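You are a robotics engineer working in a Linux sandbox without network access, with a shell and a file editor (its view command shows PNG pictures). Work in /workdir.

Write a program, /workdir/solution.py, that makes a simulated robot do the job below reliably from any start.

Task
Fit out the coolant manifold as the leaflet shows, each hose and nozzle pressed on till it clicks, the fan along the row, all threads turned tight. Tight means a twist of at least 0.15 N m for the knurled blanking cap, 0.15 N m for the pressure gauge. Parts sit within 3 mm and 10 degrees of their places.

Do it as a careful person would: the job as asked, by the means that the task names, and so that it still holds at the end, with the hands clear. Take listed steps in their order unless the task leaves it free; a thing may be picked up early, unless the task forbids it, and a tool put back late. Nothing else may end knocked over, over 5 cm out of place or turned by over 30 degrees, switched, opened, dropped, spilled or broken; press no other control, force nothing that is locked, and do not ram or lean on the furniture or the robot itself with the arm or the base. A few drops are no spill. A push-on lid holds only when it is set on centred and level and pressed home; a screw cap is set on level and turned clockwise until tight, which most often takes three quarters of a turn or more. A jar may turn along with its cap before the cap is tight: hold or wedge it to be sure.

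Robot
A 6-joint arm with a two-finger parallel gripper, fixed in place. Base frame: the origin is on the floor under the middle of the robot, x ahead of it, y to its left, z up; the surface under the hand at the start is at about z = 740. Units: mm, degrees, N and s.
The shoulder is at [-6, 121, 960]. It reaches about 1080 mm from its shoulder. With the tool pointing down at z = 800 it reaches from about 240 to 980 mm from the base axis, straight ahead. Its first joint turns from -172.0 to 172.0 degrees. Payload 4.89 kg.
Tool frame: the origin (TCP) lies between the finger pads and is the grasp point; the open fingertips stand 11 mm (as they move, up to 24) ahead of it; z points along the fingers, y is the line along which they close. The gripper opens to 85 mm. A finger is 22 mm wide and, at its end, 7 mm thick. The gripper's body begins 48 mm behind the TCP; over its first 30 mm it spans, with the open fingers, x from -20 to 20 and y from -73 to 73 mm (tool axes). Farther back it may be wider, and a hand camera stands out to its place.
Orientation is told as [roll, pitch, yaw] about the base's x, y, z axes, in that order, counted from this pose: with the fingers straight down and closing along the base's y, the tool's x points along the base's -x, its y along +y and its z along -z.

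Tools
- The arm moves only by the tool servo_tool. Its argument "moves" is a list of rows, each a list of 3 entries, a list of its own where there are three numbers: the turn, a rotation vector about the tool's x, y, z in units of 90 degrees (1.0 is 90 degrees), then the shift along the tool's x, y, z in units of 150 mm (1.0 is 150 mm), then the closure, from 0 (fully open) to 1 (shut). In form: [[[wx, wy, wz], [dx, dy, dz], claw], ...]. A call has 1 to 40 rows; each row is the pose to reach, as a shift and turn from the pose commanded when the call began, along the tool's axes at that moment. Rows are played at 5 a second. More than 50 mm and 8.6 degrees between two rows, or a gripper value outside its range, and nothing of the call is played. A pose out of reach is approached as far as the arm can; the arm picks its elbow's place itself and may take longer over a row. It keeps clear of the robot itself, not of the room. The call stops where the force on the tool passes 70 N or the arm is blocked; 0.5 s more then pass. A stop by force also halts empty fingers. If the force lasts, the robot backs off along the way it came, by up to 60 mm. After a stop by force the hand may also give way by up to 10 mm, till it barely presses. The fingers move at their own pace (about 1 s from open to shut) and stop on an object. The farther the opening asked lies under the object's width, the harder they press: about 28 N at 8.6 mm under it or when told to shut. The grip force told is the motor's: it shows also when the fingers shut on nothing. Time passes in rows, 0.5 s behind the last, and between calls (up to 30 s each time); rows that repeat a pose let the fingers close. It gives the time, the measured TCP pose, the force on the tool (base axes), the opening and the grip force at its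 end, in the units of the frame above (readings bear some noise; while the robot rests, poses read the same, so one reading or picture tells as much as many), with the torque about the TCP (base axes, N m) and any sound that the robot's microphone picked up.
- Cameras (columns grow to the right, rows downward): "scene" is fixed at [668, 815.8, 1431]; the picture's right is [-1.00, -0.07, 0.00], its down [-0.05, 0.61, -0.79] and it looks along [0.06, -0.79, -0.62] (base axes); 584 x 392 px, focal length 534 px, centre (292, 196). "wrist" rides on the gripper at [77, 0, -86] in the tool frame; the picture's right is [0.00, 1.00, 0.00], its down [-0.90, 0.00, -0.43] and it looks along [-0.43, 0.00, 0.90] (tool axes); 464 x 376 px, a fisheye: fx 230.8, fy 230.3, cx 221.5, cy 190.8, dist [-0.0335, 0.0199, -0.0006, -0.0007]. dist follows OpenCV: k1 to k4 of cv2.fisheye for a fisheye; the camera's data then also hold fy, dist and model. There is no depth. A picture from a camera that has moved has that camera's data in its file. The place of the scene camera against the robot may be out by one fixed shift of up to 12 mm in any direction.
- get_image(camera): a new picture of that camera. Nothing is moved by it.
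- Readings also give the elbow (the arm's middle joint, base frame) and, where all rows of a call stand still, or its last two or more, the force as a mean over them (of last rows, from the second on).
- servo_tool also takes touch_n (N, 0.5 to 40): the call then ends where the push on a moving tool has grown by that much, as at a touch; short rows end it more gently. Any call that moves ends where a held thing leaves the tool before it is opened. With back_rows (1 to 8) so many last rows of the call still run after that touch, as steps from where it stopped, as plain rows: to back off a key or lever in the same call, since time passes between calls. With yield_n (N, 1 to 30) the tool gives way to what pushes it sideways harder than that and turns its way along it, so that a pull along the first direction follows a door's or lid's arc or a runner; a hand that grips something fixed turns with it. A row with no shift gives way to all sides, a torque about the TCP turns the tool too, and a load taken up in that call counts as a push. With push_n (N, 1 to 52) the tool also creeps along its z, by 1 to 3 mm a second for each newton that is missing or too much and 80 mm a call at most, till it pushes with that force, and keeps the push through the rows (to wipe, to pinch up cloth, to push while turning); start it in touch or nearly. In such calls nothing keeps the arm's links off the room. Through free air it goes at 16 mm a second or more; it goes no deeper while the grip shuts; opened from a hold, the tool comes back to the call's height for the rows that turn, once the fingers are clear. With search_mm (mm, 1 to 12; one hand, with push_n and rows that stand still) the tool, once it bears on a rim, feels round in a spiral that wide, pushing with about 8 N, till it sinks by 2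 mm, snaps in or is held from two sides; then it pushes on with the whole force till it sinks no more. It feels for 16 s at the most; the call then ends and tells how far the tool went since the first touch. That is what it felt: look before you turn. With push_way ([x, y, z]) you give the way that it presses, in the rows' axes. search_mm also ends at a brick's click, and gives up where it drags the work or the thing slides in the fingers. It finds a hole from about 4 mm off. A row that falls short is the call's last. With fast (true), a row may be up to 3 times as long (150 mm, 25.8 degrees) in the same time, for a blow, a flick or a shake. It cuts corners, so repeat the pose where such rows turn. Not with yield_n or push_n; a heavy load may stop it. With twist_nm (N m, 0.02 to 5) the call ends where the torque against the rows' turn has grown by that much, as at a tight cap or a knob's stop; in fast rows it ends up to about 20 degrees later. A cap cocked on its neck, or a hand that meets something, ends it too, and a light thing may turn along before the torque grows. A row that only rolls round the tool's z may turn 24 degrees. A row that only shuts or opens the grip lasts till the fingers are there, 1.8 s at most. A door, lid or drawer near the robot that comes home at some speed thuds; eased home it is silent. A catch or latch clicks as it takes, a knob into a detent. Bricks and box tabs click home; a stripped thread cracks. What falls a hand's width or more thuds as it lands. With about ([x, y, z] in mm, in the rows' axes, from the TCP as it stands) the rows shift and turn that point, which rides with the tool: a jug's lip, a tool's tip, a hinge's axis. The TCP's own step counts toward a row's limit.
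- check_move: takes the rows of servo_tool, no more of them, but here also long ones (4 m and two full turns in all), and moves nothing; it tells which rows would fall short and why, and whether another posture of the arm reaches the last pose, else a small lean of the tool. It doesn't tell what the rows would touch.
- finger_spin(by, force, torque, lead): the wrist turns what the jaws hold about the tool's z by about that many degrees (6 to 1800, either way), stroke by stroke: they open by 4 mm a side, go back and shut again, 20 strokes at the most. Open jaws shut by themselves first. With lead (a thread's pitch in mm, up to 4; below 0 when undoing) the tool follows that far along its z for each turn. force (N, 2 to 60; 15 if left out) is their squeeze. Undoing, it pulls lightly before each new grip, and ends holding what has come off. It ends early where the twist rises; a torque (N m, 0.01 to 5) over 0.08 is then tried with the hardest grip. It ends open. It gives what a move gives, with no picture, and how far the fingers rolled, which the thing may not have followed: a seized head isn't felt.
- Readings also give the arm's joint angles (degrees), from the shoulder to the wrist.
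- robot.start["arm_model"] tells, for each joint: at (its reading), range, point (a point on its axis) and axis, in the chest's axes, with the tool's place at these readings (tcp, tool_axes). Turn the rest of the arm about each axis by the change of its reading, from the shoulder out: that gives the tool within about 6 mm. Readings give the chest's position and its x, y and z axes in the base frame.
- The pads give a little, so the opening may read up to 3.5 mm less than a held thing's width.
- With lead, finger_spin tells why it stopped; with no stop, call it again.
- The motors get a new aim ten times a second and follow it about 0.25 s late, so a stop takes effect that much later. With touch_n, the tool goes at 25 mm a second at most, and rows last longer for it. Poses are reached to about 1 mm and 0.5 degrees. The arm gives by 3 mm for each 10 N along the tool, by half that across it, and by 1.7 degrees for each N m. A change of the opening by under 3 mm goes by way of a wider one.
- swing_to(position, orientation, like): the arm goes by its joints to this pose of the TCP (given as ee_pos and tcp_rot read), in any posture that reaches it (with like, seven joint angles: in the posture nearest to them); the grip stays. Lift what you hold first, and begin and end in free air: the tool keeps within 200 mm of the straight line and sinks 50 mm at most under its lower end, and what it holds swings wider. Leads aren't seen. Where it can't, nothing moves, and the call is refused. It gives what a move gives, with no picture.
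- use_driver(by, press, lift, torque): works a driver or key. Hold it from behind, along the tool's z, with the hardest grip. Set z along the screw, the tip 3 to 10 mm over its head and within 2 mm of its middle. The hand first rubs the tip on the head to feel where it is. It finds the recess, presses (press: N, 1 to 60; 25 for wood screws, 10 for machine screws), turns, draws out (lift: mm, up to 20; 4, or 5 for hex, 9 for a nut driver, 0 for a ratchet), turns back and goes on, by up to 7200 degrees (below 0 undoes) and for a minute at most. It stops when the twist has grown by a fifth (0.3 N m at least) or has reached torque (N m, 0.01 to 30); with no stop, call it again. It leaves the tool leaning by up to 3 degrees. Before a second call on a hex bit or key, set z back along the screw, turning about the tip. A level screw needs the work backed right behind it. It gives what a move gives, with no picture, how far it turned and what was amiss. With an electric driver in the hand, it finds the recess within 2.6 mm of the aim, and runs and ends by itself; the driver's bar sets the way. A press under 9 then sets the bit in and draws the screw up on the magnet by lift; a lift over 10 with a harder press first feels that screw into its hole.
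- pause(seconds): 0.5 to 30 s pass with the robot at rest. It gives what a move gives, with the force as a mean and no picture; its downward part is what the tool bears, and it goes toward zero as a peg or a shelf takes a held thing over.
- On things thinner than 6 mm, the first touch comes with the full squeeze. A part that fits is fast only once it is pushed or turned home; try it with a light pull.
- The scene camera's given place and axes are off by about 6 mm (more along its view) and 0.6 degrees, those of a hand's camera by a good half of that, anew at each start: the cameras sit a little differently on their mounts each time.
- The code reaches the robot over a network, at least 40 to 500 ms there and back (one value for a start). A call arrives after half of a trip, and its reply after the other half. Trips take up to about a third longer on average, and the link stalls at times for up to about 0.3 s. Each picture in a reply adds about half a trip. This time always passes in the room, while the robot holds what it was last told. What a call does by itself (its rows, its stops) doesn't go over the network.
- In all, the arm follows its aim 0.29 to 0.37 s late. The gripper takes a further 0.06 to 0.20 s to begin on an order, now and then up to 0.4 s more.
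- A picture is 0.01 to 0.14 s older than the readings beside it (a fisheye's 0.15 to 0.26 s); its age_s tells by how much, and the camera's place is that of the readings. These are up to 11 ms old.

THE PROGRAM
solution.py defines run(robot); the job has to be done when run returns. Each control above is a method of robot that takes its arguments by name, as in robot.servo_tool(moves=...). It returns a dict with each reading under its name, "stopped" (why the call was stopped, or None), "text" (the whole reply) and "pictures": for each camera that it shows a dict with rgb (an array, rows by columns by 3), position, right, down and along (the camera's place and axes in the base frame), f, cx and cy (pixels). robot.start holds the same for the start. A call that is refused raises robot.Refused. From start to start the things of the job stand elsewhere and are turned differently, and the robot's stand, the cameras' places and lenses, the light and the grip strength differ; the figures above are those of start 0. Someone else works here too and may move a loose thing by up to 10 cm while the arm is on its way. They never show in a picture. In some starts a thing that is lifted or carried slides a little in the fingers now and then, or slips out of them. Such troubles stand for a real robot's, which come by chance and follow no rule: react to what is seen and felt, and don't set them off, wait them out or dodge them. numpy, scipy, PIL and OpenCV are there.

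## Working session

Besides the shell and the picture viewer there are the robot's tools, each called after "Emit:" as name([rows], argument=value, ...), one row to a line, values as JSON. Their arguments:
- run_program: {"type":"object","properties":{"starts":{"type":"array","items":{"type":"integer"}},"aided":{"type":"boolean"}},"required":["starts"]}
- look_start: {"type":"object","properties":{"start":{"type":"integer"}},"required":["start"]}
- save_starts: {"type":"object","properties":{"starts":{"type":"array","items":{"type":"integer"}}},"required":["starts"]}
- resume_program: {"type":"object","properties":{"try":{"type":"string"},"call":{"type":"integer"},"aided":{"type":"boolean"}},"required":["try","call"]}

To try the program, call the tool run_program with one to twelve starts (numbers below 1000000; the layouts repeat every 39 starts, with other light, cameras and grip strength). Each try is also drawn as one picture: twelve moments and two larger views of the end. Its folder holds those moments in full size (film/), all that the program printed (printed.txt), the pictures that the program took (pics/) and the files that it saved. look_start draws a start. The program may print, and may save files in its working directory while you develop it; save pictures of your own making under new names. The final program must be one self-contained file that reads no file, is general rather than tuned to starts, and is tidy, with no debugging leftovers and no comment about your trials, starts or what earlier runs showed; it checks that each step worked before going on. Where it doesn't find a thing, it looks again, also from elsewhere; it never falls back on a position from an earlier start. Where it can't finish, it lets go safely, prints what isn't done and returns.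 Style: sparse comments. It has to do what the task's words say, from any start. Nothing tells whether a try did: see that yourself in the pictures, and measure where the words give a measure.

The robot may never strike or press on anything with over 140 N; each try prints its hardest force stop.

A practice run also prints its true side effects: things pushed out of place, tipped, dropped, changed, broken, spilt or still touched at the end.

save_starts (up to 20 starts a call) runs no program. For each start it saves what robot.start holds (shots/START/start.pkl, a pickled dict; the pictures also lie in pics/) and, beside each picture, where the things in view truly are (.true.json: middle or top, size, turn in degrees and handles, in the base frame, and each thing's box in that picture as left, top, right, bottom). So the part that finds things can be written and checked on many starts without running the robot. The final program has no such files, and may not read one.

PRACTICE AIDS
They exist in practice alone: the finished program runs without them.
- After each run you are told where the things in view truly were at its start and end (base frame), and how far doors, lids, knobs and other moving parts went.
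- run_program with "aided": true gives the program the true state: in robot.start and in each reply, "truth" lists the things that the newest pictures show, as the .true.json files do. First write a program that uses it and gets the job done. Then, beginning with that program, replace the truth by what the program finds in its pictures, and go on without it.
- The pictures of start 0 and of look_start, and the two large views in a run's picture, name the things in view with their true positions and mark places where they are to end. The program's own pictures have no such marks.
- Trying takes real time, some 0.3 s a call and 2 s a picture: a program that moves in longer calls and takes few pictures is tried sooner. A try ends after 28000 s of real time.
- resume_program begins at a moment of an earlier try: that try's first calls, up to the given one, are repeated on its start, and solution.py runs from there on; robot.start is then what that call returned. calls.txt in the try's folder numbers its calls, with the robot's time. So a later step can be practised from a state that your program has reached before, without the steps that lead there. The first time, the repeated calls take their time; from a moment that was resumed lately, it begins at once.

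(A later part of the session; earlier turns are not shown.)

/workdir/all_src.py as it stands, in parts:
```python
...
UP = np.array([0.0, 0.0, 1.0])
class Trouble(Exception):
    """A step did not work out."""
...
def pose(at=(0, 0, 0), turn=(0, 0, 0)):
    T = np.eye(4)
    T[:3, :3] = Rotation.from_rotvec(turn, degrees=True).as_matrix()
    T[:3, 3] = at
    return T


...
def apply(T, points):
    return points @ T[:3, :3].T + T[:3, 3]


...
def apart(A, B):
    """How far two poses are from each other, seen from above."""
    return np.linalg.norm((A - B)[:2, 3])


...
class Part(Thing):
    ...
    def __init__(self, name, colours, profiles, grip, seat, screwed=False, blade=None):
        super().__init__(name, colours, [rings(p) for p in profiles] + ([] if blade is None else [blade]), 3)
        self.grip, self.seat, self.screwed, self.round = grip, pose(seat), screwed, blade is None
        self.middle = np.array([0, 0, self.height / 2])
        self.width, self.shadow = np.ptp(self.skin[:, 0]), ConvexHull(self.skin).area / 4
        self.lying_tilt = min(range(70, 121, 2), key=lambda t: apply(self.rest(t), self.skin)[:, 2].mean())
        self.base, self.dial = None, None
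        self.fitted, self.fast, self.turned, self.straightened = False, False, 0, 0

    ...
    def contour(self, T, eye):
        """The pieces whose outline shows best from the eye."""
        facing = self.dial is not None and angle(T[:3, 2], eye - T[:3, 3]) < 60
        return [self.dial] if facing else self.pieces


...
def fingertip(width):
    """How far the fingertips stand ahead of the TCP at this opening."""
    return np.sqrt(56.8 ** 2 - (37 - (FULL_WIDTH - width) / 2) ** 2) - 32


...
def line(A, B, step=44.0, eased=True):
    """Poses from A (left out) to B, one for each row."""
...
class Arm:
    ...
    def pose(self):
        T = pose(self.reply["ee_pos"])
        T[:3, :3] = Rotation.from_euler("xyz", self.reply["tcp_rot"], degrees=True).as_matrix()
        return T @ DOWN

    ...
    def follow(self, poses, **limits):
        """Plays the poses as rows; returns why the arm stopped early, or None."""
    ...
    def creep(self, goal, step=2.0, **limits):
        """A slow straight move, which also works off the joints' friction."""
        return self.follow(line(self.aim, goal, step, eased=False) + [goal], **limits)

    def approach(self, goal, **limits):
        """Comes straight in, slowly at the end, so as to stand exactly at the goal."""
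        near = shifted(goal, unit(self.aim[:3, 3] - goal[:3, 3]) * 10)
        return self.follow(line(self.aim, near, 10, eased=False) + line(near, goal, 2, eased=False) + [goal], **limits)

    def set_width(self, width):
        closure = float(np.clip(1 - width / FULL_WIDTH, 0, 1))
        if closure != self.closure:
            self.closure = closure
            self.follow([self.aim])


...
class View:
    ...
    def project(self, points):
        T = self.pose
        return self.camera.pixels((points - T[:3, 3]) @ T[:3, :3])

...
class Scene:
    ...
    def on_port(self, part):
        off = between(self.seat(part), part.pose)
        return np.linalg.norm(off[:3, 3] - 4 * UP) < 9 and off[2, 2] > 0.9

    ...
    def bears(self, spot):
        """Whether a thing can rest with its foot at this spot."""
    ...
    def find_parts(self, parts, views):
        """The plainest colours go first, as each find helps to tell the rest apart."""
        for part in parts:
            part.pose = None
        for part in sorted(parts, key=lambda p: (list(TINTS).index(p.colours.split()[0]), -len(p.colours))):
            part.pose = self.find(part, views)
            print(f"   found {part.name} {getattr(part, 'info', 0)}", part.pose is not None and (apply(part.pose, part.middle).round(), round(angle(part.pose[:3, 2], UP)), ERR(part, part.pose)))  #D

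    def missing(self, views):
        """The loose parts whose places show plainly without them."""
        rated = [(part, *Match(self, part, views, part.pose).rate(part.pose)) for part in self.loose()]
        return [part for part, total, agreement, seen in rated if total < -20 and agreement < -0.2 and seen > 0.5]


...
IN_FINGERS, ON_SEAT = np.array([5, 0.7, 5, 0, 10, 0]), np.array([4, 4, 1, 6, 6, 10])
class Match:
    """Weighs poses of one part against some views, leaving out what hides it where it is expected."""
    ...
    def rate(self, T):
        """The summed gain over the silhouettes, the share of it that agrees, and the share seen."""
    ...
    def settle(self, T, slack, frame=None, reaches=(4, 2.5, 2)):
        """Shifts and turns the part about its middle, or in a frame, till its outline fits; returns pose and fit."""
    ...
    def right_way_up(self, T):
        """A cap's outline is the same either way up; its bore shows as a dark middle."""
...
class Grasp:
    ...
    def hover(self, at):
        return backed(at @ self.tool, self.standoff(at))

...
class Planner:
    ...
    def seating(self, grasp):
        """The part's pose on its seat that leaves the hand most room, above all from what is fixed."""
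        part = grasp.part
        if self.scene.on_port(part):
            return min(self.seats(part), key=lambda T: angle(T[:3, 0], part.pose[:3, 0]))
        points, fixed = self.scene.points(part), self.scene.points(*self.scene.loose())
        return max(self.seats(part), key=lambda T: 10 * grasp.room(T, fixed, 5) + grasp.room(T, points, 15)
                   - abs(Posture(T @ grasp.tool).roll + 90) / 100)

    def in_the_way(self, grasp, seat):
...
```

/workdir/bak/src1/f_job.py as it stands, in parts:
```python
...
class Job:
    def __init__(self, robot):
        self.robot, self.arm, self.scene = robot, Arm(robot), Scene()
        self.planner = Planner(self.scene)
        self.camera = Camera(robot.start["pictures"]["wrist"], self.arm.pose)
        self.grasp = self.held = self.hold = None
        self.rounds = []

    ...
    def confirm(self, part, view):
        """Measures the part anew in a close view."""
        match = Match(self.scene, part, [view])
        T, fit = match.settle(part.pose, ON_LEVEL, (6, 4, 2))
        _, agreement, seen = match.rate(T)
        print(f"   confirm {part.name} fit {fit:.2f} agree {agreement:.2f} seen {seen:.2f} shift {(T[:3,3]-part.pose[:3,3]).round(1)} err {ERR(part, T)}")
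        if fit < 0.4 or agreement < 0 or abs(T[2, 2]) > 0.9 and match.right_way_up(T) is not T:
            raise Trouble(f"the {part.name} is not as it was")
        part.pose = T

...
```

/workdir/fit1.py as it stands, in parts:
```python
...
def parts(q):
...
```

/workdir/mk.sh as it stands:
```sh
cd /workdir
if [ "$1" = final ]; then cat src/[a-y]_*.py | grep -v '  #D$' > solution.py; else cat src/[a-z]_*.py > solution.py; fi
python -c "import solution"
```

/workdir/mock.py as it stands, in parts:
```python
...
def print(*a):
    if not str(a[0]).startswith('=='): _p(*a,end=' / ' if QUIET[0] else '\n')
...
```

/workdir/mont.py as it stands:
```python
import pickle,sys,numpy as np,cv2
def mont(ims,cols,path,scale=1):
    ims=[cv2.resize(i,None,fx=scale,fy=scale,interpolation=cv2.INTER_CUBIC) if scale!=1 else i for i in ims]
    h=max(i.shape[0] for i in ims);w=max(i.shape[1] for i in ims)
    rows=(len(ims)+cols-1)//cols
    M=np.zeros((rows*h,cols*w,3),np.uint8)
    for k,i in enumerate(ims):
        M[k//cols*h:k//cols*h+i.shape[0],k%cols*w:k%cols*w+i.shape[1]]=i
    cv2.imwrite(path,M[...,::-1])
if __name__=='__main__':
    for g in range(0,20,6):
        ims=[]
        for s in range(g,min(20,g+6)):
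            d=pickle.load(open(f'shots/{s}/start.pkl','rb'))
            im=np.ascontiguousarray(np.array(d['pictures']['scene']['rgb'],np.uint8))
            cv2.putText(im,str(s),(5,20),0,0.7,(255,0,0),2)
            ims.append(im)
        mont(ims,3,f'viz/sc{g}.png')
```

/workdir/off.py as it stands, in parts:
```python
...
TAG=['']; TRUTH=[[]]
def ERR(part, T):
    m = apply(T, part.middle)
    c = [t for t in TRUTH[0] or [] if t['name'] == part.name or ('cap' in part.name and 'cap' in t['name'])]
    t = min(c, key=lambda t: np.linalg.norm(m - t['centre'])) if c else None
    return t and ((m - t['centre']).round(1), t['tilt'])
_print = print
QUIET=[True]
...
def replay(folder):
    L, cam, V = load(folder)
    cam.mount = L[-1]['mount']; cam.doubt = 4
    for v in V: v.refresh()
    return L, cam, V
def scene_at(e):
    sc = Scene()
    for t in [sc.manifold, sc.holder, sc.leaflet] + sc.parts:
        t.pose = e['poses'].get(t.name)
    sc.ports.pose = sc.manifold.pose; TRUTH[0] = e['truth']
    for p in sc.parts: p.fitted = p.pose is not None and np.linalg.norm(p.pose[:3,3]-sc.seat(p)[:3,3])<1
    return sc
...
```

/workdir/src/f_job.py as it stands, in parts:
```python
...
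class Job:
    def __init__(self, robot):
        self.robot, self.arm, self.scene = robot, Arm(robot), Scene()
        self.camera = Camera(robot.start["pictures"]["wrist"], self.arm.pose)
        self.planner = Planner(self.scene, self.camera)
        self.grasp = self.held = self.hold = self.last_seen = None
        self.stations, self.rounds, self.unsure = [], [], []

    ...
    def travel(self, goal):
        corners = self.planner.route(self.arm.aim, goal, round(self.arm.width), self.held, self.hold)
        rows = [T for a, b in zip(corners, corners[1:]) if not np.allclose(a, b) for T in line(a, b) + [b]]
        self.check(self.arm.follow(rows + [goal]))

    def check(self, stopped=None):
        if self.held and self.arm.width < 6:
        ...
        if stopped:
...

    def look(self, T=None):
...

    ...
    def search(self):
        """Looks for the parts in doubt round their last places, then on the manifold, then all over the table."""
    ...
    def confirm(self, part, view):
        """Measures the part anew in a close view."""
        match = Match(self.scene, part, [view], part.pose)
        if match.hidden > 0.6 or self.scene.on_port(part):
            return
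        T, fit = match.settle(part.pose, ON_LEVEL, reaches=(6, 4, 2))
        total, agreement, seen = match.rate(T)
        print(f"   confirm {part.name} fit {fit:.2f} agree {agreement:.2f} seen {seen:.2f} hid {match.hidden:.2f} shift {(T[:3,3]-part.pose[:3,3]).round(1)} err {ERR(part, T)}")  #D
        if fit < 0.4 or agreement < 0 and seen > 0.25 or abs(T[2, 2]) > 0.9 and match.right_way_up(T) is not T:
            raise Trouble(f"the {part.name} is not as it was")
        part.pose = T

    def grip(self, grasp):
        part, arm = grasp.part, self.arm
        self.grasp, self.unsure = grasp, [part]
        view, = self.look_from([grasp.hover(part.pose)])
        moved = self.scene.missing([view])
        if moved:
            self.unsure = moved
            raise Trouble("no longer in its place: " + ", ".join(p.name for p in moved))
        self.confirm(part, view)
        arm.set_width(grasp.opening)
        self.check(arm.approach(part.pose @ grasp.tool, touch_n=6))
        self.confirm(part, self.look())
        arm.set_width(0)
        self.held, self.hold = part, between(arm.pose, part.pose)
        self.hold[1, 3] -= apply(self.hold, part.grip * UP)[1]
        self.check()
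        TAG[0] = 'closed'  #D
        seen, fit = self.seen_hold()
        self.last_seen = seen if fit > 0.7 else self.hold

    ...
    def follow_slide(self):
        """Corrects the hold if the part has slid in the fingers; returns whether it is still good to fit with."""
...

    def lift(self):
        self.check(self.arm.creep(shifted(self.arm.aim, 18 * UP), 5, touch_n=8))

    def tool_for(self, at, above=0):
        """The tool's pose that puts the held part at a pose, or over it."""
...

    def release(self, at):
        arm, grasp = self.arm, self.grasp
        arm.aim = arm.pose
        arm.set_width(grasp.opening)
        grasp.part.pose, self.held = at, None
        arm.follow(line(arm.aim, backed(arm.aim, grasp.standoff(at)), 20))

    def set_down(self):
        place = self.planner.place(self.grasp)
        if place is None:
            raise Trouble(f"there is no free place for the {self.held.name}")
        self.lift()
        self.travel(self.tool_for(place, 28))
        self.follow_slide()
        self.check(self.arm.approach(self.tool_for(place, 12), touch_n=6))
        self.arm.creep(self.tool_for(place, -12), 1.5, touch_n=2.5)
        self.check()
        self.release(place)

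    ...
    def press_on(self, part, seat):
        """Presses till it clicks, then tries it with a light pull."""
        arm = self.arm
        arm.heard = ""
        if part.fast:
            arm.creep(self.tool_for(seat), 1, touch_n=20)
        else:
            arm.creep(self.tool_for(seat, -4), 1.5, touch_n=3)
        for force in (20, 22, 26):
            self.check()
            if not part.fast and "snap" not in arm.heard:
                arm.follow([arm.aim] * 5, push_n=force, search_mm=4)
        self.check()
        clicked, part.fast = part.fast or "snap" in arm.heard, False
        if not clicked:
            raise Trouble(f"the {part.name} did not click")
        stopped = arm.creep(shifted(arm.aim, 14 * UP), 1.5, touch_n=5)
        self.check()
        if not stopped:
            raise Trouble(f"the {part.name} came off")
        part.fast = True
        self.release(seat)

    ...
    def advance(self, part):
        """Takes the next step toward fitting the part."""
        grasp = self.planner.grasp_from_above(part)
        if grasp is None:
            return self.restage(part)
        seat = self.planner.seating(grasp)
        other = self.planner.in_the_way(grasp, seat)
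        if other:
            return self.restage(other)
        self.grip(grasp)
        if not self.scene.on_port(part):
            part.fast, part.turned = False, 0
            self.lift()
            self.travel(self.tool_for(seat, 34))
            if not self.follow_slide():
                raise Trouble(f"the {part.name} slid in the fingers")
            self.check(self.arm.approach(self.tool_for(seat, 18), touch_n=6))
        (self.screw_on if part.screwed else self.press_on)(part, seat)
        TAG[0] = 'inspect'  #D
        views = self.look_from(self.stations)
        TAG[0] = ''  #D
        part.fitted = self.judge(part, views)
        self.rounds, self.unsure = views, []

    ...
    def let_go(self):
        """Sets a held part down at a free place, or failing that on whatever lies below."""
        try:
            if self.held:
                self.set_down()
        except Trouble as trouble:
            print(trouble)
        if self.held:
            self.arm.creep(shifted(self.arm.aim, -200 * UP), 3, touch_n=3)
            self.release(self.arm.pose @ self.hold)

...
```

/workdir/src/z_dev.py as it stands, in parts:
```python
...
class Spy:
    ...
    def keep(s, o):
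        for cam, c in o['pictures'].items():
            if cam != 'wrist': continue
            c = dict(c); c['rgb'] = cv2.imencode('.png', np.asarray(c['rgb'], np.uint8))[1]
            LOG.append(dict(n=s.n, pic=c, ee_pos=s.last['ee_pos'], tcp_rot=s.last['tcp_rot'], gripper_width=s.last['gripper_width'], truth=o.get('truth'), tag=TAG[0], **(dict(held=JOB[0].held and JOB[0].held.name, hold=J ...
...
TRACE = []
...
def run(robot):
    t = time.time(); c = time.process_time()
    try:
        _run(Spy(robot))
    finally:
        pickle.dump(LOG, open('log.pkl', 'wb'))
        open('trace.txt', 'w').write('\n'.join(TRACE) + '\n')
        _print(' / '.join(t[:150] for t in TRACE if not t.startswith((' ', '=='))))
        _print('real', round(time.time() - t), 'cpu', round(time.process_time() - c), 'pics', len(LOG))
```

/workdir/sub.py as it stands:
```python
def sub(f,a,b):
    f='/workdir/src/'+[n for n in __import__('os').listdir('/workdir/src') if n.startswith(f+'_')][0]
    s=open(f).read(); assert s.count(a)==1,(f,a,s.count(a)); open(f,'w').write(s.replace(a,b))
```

```bash
cd /workdir; grep -B7 -A9 "cannot be gripped" runs/015_start10/trace.txt | grep -v '^  \.' | cut -c1-170; python - <<'E'
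from sub import sub
sub('b','''        return self.follow(line(self.aim, near, 10, eased=False) + line(near, goal, 2, eased=False) + [goal], **limits)
''','''        stopped = self.follow(line(self.aim, near, 10, eased=False) + line(near, goal, 2, eased=False) + [goal], **limits)
        if not stopped and np.linalg.norm((self.pose - goal)[:3, 3]) > 1.3:
            self.aim = self.pose
            return self.creep(goal, 1, **limits)
        return stopped
''')
sub('f','''        arm.aim = arm.pose
        arm.set_width(grasp.opening)
        grasp.part.pose, self.held = at, None
''','''        arm.set_width(grasp.opening)
        arm.aim, grasp.part.pose, self.held = arm.pose, at, None
''')
s=open('src/f_job.py').read()
a=s.index("        TAG[0] = 'closed'  #D"); b=s.index('    def lift(self)')
s=s[:a]+'''
    def extent(self):
        """The picture rows between which the held part shows, and how well its outline fits."""
        view, part = self.look(), self.held
        T, pads = view.tool @ self.hold, view.tool @ pose((fingertip(self.arm.width) - 10) * UP)
        T, fit = Match(self.scene, part, [view], T).settle(T, IN_FINGERS, pads, (7, 4, 2.5, 2))
        rows = view.project(apply(T, np.vstack(part.contour(T, view.pose[:3, 3]))))[:, 1]
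        print(f"   extent {part.name} {rows.min():.1f} {rows.max():.1f} fit {fit:.2f} err {ERR(part, self.arm.pose @ self.hold)}")  #D
        return np.array([rows.min(), rows.max()]), fit

    def carry_to(self, seat):
        """Brings the held part to just over its seat and makes sure that it has not slid on the way."""
        part = self.held
        before, was_clear = self.extent()
        self.lift()
        self.travel(self.tool_for(seat, 34))
        after, clear = self.extent()
        if was_clear > 0.75 and (clear < 0.5 or np.abs(after - before).max() > 2.8) and part.slides < 3:
            part.slides += 1
            raise Trouble(f"the {part.name} slid in the fingers")
        self.check(self.arm.approach(self.tool_for(seat, 18), touch_n=6))

'''+s[b:]
open('src/f_job.py','w').write(s)
sub('f','''        self.travel(self.tool_for(place, 28))
        self.follow_slide()
        self.check(self.arm.approach(self.tool_for(place, 12), touch_n=6))
        self.arm.creep(self.tool_for(place, -12), 1.5, touch_n=2.5)
''','''        self.travel(self.tool_for(place, 22))
        self.arm.creep(self.tool_for(place, -12), 1.5, touch_n=2.5)
''')
sub('f','''        if not self.scene.on_port(part):
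            part.fast, part.turned = False, 0
            self.lift()
            self.travel(self.tool_for(seat, 34))
            if not self.follow_slide():
                raise Trouble(f"the {part.name} slid in the fingers")
            self.check(self.arm.approach(self.tool_for(seat, 18), touch_n=6))
''','''        if self.scene.on_port(part):
            self.arm.creep(self.tool_for(seat, (part.pose - seat)[2, 3]), 1, touch_n=20)
        else:
            part.fast, part.turned = False, 0
            self.carry_to(seat)
''')
sub('f','''        if part.fast:
            arm.creep(self.tool_for(seat), 1, touch_n=20)
        else:
            arm.creep(self.tool_for(seat, -4), 1.5, touch_n=3)
''','''        arm.creep(self.tool_for(seat, -4), 1.5, touch_n=3)
''')
sub('f','self.grasp = self.held = self.hold = self.last_seen = None','self.grasp = self.held = self.hold = None')
sub('a','self.fitted, self.fast, self.turned, self.straightened = False, False, 0, 0','self.fitted = self.fast = False\n        self.turned = self.slides = self.straightened = self.false_alarms = 0')
sub('f','''        if fit < 0.4 or agreement < 0 and seen > 0.25 or abs(T[2, 2]) > 0.9 and match.right_way_up(T) is not T:
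            raise Trouble(f"the {part.name} is not as it was")
        part.pose = T
''','''        there = fit > 0.7 or fit > 0.4 and (agreement > 0 or seen < 0.25)
        if there and (abs(T[2, 2]) < 0.9 or match.right_way_up(T) is T):
            part.pose = T
        elif part.false_alarms < 2:
            raise Trouble(f"the {part.name} is not as it was")
''')
sub('f','total, agreement, seen = match.rate(T)','_, agreement, seen = match.rate(T)')
sub('f','''        moved = self.scene.missing([view])
''','''        moved = [other for other in self.scene.missing([view]) if other.false_alarms < 2]
''')
sub('f','''        if self.held:
            self.let_go()
        elif self.grasp and self.arm.pose[2, 3] < self.grasp.hover(self.grasp.part.pose)[2, 3] - 5:
            self.release(self.grasp.part.pose)
        self.search()
''','''        expected = {part: part.pose for part in self.unsure if part.pose is not None and part is not self.held}
        if self.held:
            self.let_go()
        elif self.grasp and self.arm.pose[2, 3] < self.grasp.hover(self.grasp.part.pose)[2, 3] - 5:
            self.release(self.grasp.part.pose)
        self.search()
        for part, T in expected.items():
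            unmoved = part.pose is not None and np.abs(apply(part.pose - T, part.skin)).max() < 99 and apart(part.pose, T) < 4
            part.false_alarms = part.false_alarms + 1 if unmoved else 0
''')
sub('f','part.pose is not None and np.abs(apply(part.pose - T, part.skin)).max() < 99 and apart(part.pose, T) < 4','part.pose is not None and apart(part.pose, T) < 4')
sub('z',"cv2.imencode('.png', np.asarray(c['rgb'], np.uint8))[1]","cv2.imencode('.jpg', np.asarray(c['rgb'], np.uint8), [cv2.IMWRITE_JPEG_QUALITY, 98, cv2.IMWRITE_JPEG_SAMPLING_FACTOR, cv2.IMWRITE_JPEG_SAMPLING_FACTOR_444])[1]")
sub('z',"_print(' / '.join(t[:150] for t in TRACE if not t.startswith((' ', '=='))))","_print(' / '.join(t[:60] for t in TRACE if not t.startswith((' ', '==')))[:900])")
E
sh mk.sh; python -c "import cv2; print(cv2.IMWRITE_JPEG_SAMPLING_FACTOR_444)"; export OMP_NUM_THREADS=1; python mock.py 3 0.2 2>&1 | tail -8 | cut -c1-1500 & python mock.py 4 0.25 2>&1 | tail -8 | cut -c1-1500; wait
```

```text
   found pressure gauge (22, 0.39, 0.27, 0.75, 90) (([1196.,  621.,  754.]), 180, (([438. , 661.2, -39.5]), 0))
the pressure gauge cannot be gripped
   found pressure gauge (1412, 0.62, 0.68, 0.78, 119) (([759., -39., 795.]), 3, (([0.6, 0.9, 0.5]), 0))
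1118481
  (moved) three-link hose / restage right blanking cap tilt 90 slant 45 to 0 /   COLLISION [ 963. -161.  767.] -3.6 /   COLLISION [ 963. -161.  771.] -2.4 /   (dropped) [ 784. -286.  748.] 0 / the right blanking cap left the fingers /   (moved) three-link hose / no longer in its place: three-link hose /   (moved) wide nozzle / no longer in its place: wide nozzle / The manifold is fitted out. / TRUE LEFT [] 343 64 / 
  (moved) fine nozzle /   (moved) bell nozzle / restage left blanking cap tilt 90 slant -55 to 0 /   (moved) left blanking cap /   (dropped) [776.  31. 780.] 0 / the pressure gauge left the fingers / the pressure gauge jammed on its stud /   (slid) /   (moved) four-link hose / no longer in its place: four-link hose /   (moved) fan nozzle / no longer in its place: fan nozzle / restage fan nozzle tilt 0 slant -15 to 0 / The manifold is fitted out. / TRUE LEFT [] 392 74 / 
```

```bash
cd /workdir; grep -h "   found" runs/01[35]_start*/trace.txt | sed -E 's/   found //; s/[][(),]//g; s/ +/ /g' | awk '{for(i=1;i<=NF;i++) if($i ~ /^-?[0-9]+$/){print $i, $0; break}}' | sort -n | head -12 | cut -c1-120
```

```text
-27 pressure gauge -27 -0.03 0.38 0.29 60 False
4 pressure gauge 4 0.07 0.25 0.5 100 False
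14 pressure gauge 14 0.32 0.19 0.43 118 False
22 pressure gauge 22 0.39 0.27 0.75 90 1196. 621. 754. 180 438. 661.2 -39.5 0
113 pressure gauge 113 0.35 0.25 0.51 120 716. 315. 760. 90 -92.4 305.1 -34.2 0
341 four-link hose 341 0.6 0.38 0.54 39 884. 369. 752. 90 -0.2 -0.7 -0.3 91
441 fine nozzle 441 0.87 0.65 0.99 31 940. -321. 762. 0 0.4 -1.9 0. 0
449 fine nozzle 449 0.76 0.65 0.95 27 895. -323. 762. 0 1. -1.2 0. 0
455 wide nozzle 455 0.96 0.68 0.89 260 793. -285. 756. 0 -0.1 -1.7 0.5 0
544 right blanking cap 544 0.85 0.65 0.92 172 843. -169. 748. 0 0. 0.5 0.5 0
592 four-link hose 592 0.64 0.45 0.99 57 810. 304. 778. 0 -0.5 -0.7 0. 0
638 two-link hose 638 0.97 0.64 0.99 30 875. 353. 762. 0 0.7 0. 0. 0
```

```bash
cd /workdir; python - <<'E'
from sub import sub
sub('d','''            _, agreement, seen = match.rate(T)
            part.info''','''            total, agreement, seen = match.rate(T)
            part.info''')
sub('d','if agreement > 0.25 and seen > 0.25 and fit > 0.45:','if total > 150 and agreement > 0.3 and seen > 0.25 and fit > 0.45:')
E
sh mk.sh; cat > t2.py <<'E'
from off import *
QUIET[0]=False
for f,k,idx in (('runs/012_start0',0,(27,28,29)),('runs/012_start1',1,(18,19,20)),('runs/012_start0',0,(21,22,23))):
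    L,cam,V=replay(f)
    sc=scene_at(L[idx[0]]); sc.find_parts([sc.parts[k]],[V[i] for i in idx])
E
python t2.py | grep found
```

```text
   found pressure gauge (838, 0.93, 0.38, 0.91, 83) (([779., -30., 780.]), 180, (([ 0.2, -0.5,  0.5]), 180))
   found left blanking cap (461, 0.71, 0.84, 0.87, 58) (([634.,  79., 748.]), 180, (([0.2, 0.1, 0.5]), 180))
   found pressure gauge (3731, 0.95, 0.93, 1.0, 76) (([ 716., -162.,  754.]), 0, (([ 0.1, -0.2,  0.5]), 0))
```

Emit:
run_program(starts=[21,29,36,3], aided=true)

```text
start 21: the program ran to its end; ended at 1408 s after 460 calls; force stops 0; side effects: none; picture: runs/016_start21/film.png
truly, at the start (base frame, mm): three-link hose middle [666.0, 26.0, 770.0], turned -13.0 degrees; wide nozzle middle [1009.0, 48.0, 755.0], turned 115.0 degrees; five-link hose middle [932.0, 241.0, 798.0], turned -95.0 degrees; fan nozzle middle [705.0, -96.0, 760.0], turned -3.0 degrees; two-link hose middle [719.0, 23.0, 762.0], turned 119.0 degrees; fine nozzle middle [940.0, -319.0, 762.0], turned 150.0 degrees; four-link hose middle [884.0, 370.0, 752.0], turned -6.0 degrees; bell nozzle middle [939.0, 18.0, 756.0], turned -163.0 degrees; knurled blanking cap middle [941.0, 177.0, 747.0], turned -49.0 degrees; knurled blanking cap middle [858.0, -232.0, 747.0], turned -107.0 degrees; pressure gauge middle [632.0, -101.0, 754.0], turned 170.0 degrees
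truly, at the end (base frame, mm): three-link hose middle [870.0, 91.0, 804.0], turned 4.0 degrees; wide nozzle middle [870.0, 91.0, 838.0], turned 166.0 degrees; five-link hose middle [870.0, 37.0, 820.0], turned -70.0 degrees; fan nozzle middle [870.0, 37.0, 874.0], turned 90.0 degrees; two-link hose middle [870.0, -17.0, 796.0], turned 154.0 degrees; fine nozzle middle [870.0, -17.0, 828.0], turned -139.0 degrees; four-link hose middle [870.0, -71.0, 812.0], turned 97.0 degrees; bell nozzle middle [870.0, -71.0, 855.0], turned 150.0 degrees; knurled blanking cap middle [808.0, 85.0, 782.0], turned -60.0 degrees; knurled blanking cap middle [808.0, -65.0, 782.0], turned -120.0 degrees; pressure gauge middle [808.0, 10.0, 789.0], turned -149.0 degrees
restage four-link hose tilt 90 slant 90 to 90 / restage four-link hose tilt 90 slant -45 to 0 / restage wide nozzle tilt 0 slant -15 to 0 / no longer in its place: wide nozzle / restage wide nozzle tilt 0 slant -35 to 0 / restage fine nozzle tilt 0 slant -15 to 0 / the left blanking cap slid in the fingers / the right blanking cap left the fingers / the five-link hose slid in the fingers / the five-link hose slid in the fingers / The manifold is fitted out.
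real 906 cpu 75 pics 140

start 29: the program ran to its end; ended at 1176 s after 363 calls; force stops 0; side effects: none; picture: runs/016_start29/film.png
truly, at the start (base frame, mm): three-link hose middle [911.0, 260.0, 770.0], turned -117.0 degrees; wide nozzle middle [884.0, -410.0, 755.0], turned 104.0 degrees; five-link hose middle [766.0, 164.0, 798.0], turned -68.0 degrees; fan nozzle middle [957.0, -127.0, 760.0], turned 149.0 degrees; two-link hose middle [708.0, 86.0, 751.0], turned 10.0 degrees; fine nozzle middle [687.0, -181.0, 762.0], turned 165.0 degrees; four-link hose middle [768.0, 63.0, 778.0], turned 53.0 degrees; bell nozzle middle [755.0, -81.0, 756.0], turned -43.0 degrees; knurled blanking cap middle [738.0, -199.0, 747.0], turned 1.0 degrees; knurled blanking cap middle [694.0, -71.0, 747.0], turned -2.0 degrees; pressure gauge middle [947.0, 23.0, 754.0], turned -56.0 degrees
truly, at the end (base frame, mm): three-link hose middle [870.0, 41.0, 804.0], turned -116.0 degrees; wide nozzle middle [870.0, 41.0, 838.0], turned -172.0 degrees; five-link hose middle [870.0, -13.0, 820.0], turned -60.0 degrees; fan nozzle middle [870.0, -13.0, 874.0], turned -90.0 degrees; two-link hose middle [870.0, -67.0, 796.0], turned -32.0 degrees; fine nozzle middle [870.0, -67.0, 830.0], turned -130.0 degrees; four-link hose middle [870.0, -121.0, 812.0], turned 129.0 degrees; bell nozzle middle [871.0, -121.0, 855.0], turned 15.0 degrees; knurled blanking cap middle [808.0, 35.0, 782.0], turned 67.0 degrees; knurled blanking cap middle [808.0, -115.0, 782.0], turned 26.0 degrees; pressure gauge middle [808.0, -40.0, 789.0], turned -35.0 degrees; hose holder middle [727.0, 181.0, 751.0], turned -68.0 degrees
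restage two-link hose tilt 90 slant 35 to 0 / restage wide nozzle tilt 0 slant 15 to 0 / restage four-link hose tilt 0 slant 0 to 0 / no longer in its place: wide nozzle / no longer in its place: wide nozzle / The manifold is fitted out.
real 793 cpu 68 pics 112

start 36: the program ran to its end; ended at 1233 s after 393 calls; force stops 0; side effects: none; picture: runs/016_start36/film.png
truly, at the start (base frame, mm): three-link hose middle [775.0, 81.0, 770.0], turned -112.0 degrees; wide nozzle middle [925.0, -409.0, 755.0], turned 147.0 degrees; five-link hose middle [917.0, 131.0, 798.0], turned -74.0 degrees; fan nozzle middle [732.0, -241.0, 760.0], turned -147.0 degrees; two-link hose middle [785.0, -103.0, 762.0], turned 91.0 degrees; fine nozzle middle [866.0, -220.0, 762.0], turned 77.0 degrees; four-link hose middle [709.0, 7.0, 778.0], turned -80.0 degrees; bell nozzle middle [1019.0, -44.0, 756.0], turned -118.0 degrees; knurled blanking cap middle [900.0, -346.0, 747.0], turned -105.0 degrees; knurled blanking cap middle [819.0, -212.0, 747.0], turned 143.0 degrees; pressure gauge middle [1080.0, -116.0, 754.0], turned -61.0 degrees
truly, at the end (base frame, mm): three-link hose middle [920.0, -9.0, 804.0], turned -101.0 degrees; wide nozzle middle [920.0, -9.0, 838.0], turned -136.0 degrees; five-link hose middle [920.0, -63.0, 820.0], turned -56.0 degrees; fan nozzle middle [920.0, -63.0, 874.0], turned -90.0 degrees; two-link hose middle [920.0, -117.0, 796.0], turned 131.0 degrees; fine nozzle middle [920.0, -117.0, 828.0], turned 146.0 degrees; four-link hose middle [920.0, -171.0, 812.0], turned -60.0 degrees; bell nozzle middle [920.0, -173.0, 856.0], turned -101.0 degrees; knurled blanking cap middle [858.0, -165.0, 782.0],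 turned -74.0 degrees; knurled blanking cap middle [858.0, -15.0, 782.0], turned -173.0 degrees; pressure gauge middle [858.0, -90.0, 789.0], turned -19.0 degrees
restage pressure gauge tilt 0 slant -35 to 0 / restage wide nozzle tilt 0 slant -15 to 0 / no longer in its place: wide nozzle / restage wide nozzle tilt 0 slant -25 to 0 / restage bell nozzle tilt 0 slant -15 to 0 / restage fine nozzle tilt 0 slant -15 to 0 / the four-link hose is not as it was / the four-link hose is not as it was / The manifold is fitted out.
real 813 cpu 77 pics 123

start 3: the program ran to its end; ended at 1217 s after 358 calls; force stops 0; side effects: none; picture: runs/016_start3/film.png
truly, at the start (base frame, mm): three-link hose middle [876.0, 232.0, 770.0], turned -99.0 degrees; wide nozzle middle [827.0, -176.0, 755.0], turned -142.0 degrees; five-link hose middle [960.0, 297.0, 798.0], turned -121.0 degrees; fan nozzle middle [622.0, 55.0, 760.0], turned -15.0 degrees; two-link hose middle [728.0, 34.0, 762.0], turned -111.0 degrees; fine nozzle middle [960.0, -124.0, 762.0], turned 117.0 degrees; four-link hose middle [774.0, 391.0, 778.0], turned -148.0 degrees; bell nozzle middle [755.0, 188.0, 756.0], turned -80.0 degrees; knurled blanking cap middle [825.0, 326.0, 747.0], turned 100.0 degrees; knurled blanking cap middle [694.0, -26.0, 747.0], turned 179.0 degrees; pressure gauge middle [773.0, -73.0, 754.0], turned 104.0 degrees
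truly, at the end (base frame, mm): three-link hose middle [870.0, 191.0, 804.0], turned 53.0 degrees; wide nozzle middle [870.0, 191.0, 838.0], turned -94.0 degrees; five-link hose middle [870.0, 137.0, 820.0], turned -97.0 degrees; fan nozzle middle [869.0, 137.0, 874.0], turned 90.0 degrees; two-link hose middle [870.0, 83.0, 796.0], turned -97.0 degrees; fine nozzle middle [869.0, 83.0, 828.0], turned 167.0 degrees; four-link hose middle [870.0, 29.0, 812.0], turned -104.0 degrees; bell nozzle middle [869.0, 29.0, 855.0], turned -39.0 degrees; knurled blanking cap middle [808.0, 185.0, 782.0], turned 111.0 degrees; knurled blanking cap middle [808.0, 35.0, 782.0], turned -163.0 degrees; pressure gauge middle [808.0, 110.0, 789.0], turned 153.0 degrees
restage five-link hose tilt 0 slant -15 to 0 / the five-link hose slid in the fingers / no longer in its place: two-link hose / the fan nozzle slid in the fingers / The manifold is fitted out.
real 805 cpu 62 pics 112
```

```bash
cd /workdir; cat > tr.sh <<'E'
# usage: tr.sh folder 'part' [n]
awk -v p="== $2" 'index($0,"==")==1{on=(index($0,p)==1)} on' runs/$1/trace.txt | sed -E 's/; the commanded.*//; s/the force on the tool changed by as much as was asked/TOUCH/; s/stopped in row/r/; s/servo_ //; s/the tool went since the first touch//; s/it sank and bears.*/sank/; s/[][(){}'"'"']//g; s/ +/ /g' | grep -v -E 'w8[45]\.[0-9] g|bore' | cut -c1-160
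E
grep -h "   extent" runs/016*/trace.txt | sed -E 's/   extent //; s/[][(),]//g; s/ +/ /g' | awk '{for(i=1;i<=NF;i++) if($i=="fit") k=i; a=$(k-2); b=$(k-1); n=$1 $2; if(n==pn && open){d=a-pa; e=b-pb; if(d*d>1.4||e*e>1.4||$(k+1)<0.7) printf "%s d %.1f %.1f fit %s>%s err %s %s %s tilt %s\n", n,d,e,pf,$(k+1),$(k+3),$(k+4),$(k+5),$(k+6); open=0} else open=1; pn=n; pa=a; pb=b; pf=$(k+1)}'; sh tr.sh 016_start29 fine | tail -9; sh tr.sh 016_start36 bell | tail -10; sh tr.sh 016_start36 four | grep -E 'confirm|found'
```

```text
pressuregauge d 0.2 1.7 fit 0.99>0.90 err 0.4 0.2 -0.5 tilt 0
leftblanking d -2.3 -3.1 fit 1.00>1.00 err -0.5 0.6 2.8 tilt 1
five-linkhose d -1.5 -5.4 fit 1.00>1.00 err 0.5 -0.6 3.4 tilt 0
five-linkhose d -1.4 -3.6 fit 0.98>0.98 err -0.4 1. 1.7 tilt 0
pressuregauge d 0.2 1.3 fit 1.00>0.83 err 0.5 0.7 -0.3 tilt 0
fannozzle d -4.6 3.7 fit 0.66>1.00 err 0.5 0.6 -0.2 tilt 0
pressuregauge d 0.2 1.4 fit 0.99>0.86 err 0.2 1.1 0.3 tilt 0
five-linkhose d 0.6 -16.8 fit 0.99>0.46 err -0.5 1.1 17.3 tilt 0
three-linkhose d -0.9 -2.5 fit 0.96>0.94 err 0.1 -0.5 1.6 tilt 0
four-linkhose d -1.1 -3.1 fit 0.75>0.85 err -0.8 0.8 0.7 tilt 0
fannozzle d 2.1 4.2 fit 0.94>0.94 err -0.2 0.7 -2.8 tilt 0
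pressuregauge d 0.2 1.6 fit 0.91>0.92 err 0.4 0.1 0.6 tilt 0
 inspect fine nozzle fit 0.95 rate 0.85 0.72 aside 0.3 turn -1. -0. -4. seat err -0.2, -0. , -2. , 1
 inspect pressure gauge fit 1.00 rate 0.74 0.08 aside 0.9 turn 0. 2. 3. seat err -0.2, -0. , -0.5, 0
 inspect left blanking cap fit 0.74 rate 0.8 0.11 aside 0.8 turn -3. 2. 1. seat err -0.2, -0. , -0.5, 0
 inspect right blanking cap fit 0.84 rate 0.84 0.11 aside 0.5 turn 1. -1. 2. seat err -0.3, -0. , -0.5, 0
 inspect fan nozzle fit 0.90 rate 0.98 0.97 aside 0.3 turn -0. 0. 0. seat err -0.2, -0. , 0. , 0
 inspect wide nozzle fit 0.95 rate 0.97 0.39 aside 0.2 turn 1. 3. -0. seat err -0.2, -0. , -0.5, 3
 inspect bell nozzle fit 0.96 rate 0.99 0.84 aside 0.5 turn 2. 1. 1. seat err -1.3, -0. , -0.5, 2
 inspect fine nozzle fit 0.95 rate 0.85 0.72 aside 0.3 turn -1. -0. -4. seat err -0.2, -0. , -2. , 1
The manifold is fitted out.
 .352 t1115 5 touch_n: 8 639.9, 120.7, 797.9 0.0, -0.2, 55.0 F0.6, 0.4, -0.6 Tz0.0 w31.8 g42.9 
 .353 t1120 18 919.6, -171.0, 912.0 -0.2, -0.6, 68.7 F0.06, -0.15, -0.15 Tz-0.01 w31.8 g42.6 
 extent bell nozzle 200.5 277.0 fit 1.00 err 0.6, 0.8, -0.5, 1
 .355 t1122 7 touch_n: 6 919.6, -171.0, 895.5 -0.2, -0.6, 68.7 F0.5, 0.0, 0.0 Tz-0.01 w31.8 g42.4 
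 .356 t1125 16 touch_n: 3 919.9, -170.8, 884.9 -0.2, -0.7, 68.7 F0.5, 0.7, -0.8 Tz0.03 w31.8 g42.6 r 10: TOUCH
 .357 t1138 5 push_n: 20, search_mm: 4 919.4, -174.1, 878.4 -0.4, -0.8, 67.9 F-1.05, 1.15, 7.86 Tz0.01 w31.2 g42.6 : -0.7, -3.1, -5.0 | heard: snap | r 5: sank
 .358 t1139 11 touch_n: 5 919.5, -173.9, 878.5 -0.4, -0.8, 67.9 F-1.8, 0.3, -2.1 Tz0.0 w31.2 g43.3 r 4: TOUCH
 .359 t1140 1 919.5, -173.9, 878.6 -0.4, -0.8, 67.9 F-0.02, 0.0, -0.17 Tz0.01 w44.4 g0.1 
 .360 t1142 4 919.6, -174.4, 919.1 -0.4, -0.8, 67.9 F-0.1, -0.5, 0.6 Tz-0.01 w44.4 g0.1 
 inspect bell nozzle fit 0.98 rate 0.99 0.9 aside 0.9 turn 7. -3. -2. seat err -0.2, 1.9, -1.5, 8
 confirm four-link hose fit 0.80 agree 0.93 seen 0.93 hid 0.00 shift -0.5 -0.1 0. err -0.5, -0.4, 0. , 0
 confirm four-link hose fit 0.28 agree 0.81 seen 0.84 hid 0.00 shift 1.2 1.6 0. err 0.7, 1.2, 0. , 0
 found four-link hose 1654, 0.92, 0.85, 0.78, 35 709., 7., 778., 0, 0. , -0.3, 0. , 0
 confirm four-link hose fit 0.76 agree 0.93 seen 0.94 hid 0.00 shift -0.3 -0.1 0. err -0.3, -0.4, 0. , 0
 confirm four-link hose fit 0.37 agree 0.81 seen 0.84 hid 0.00 shift 0.5 0.7 0. err 0.2, 0.3, 0. , 0
 found four-link hose 1653, 0.92, 0.86, 0.82, 39 709., 7., 778., 0, -0. , -0.2, 0. , 0
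 confirm four-link hose fit 0.75 agree 0.92 seen 0.93 hid 0.00 shift -0.2 -0. 0. err -0.2, -0.2, 0. , 0
 confirm four-link hose fit 0.34 agree 0.83 seen 0.85 hid 0.00 shift 0.4 0.5 0. err 0.2, 0.2, 0. , 0
```

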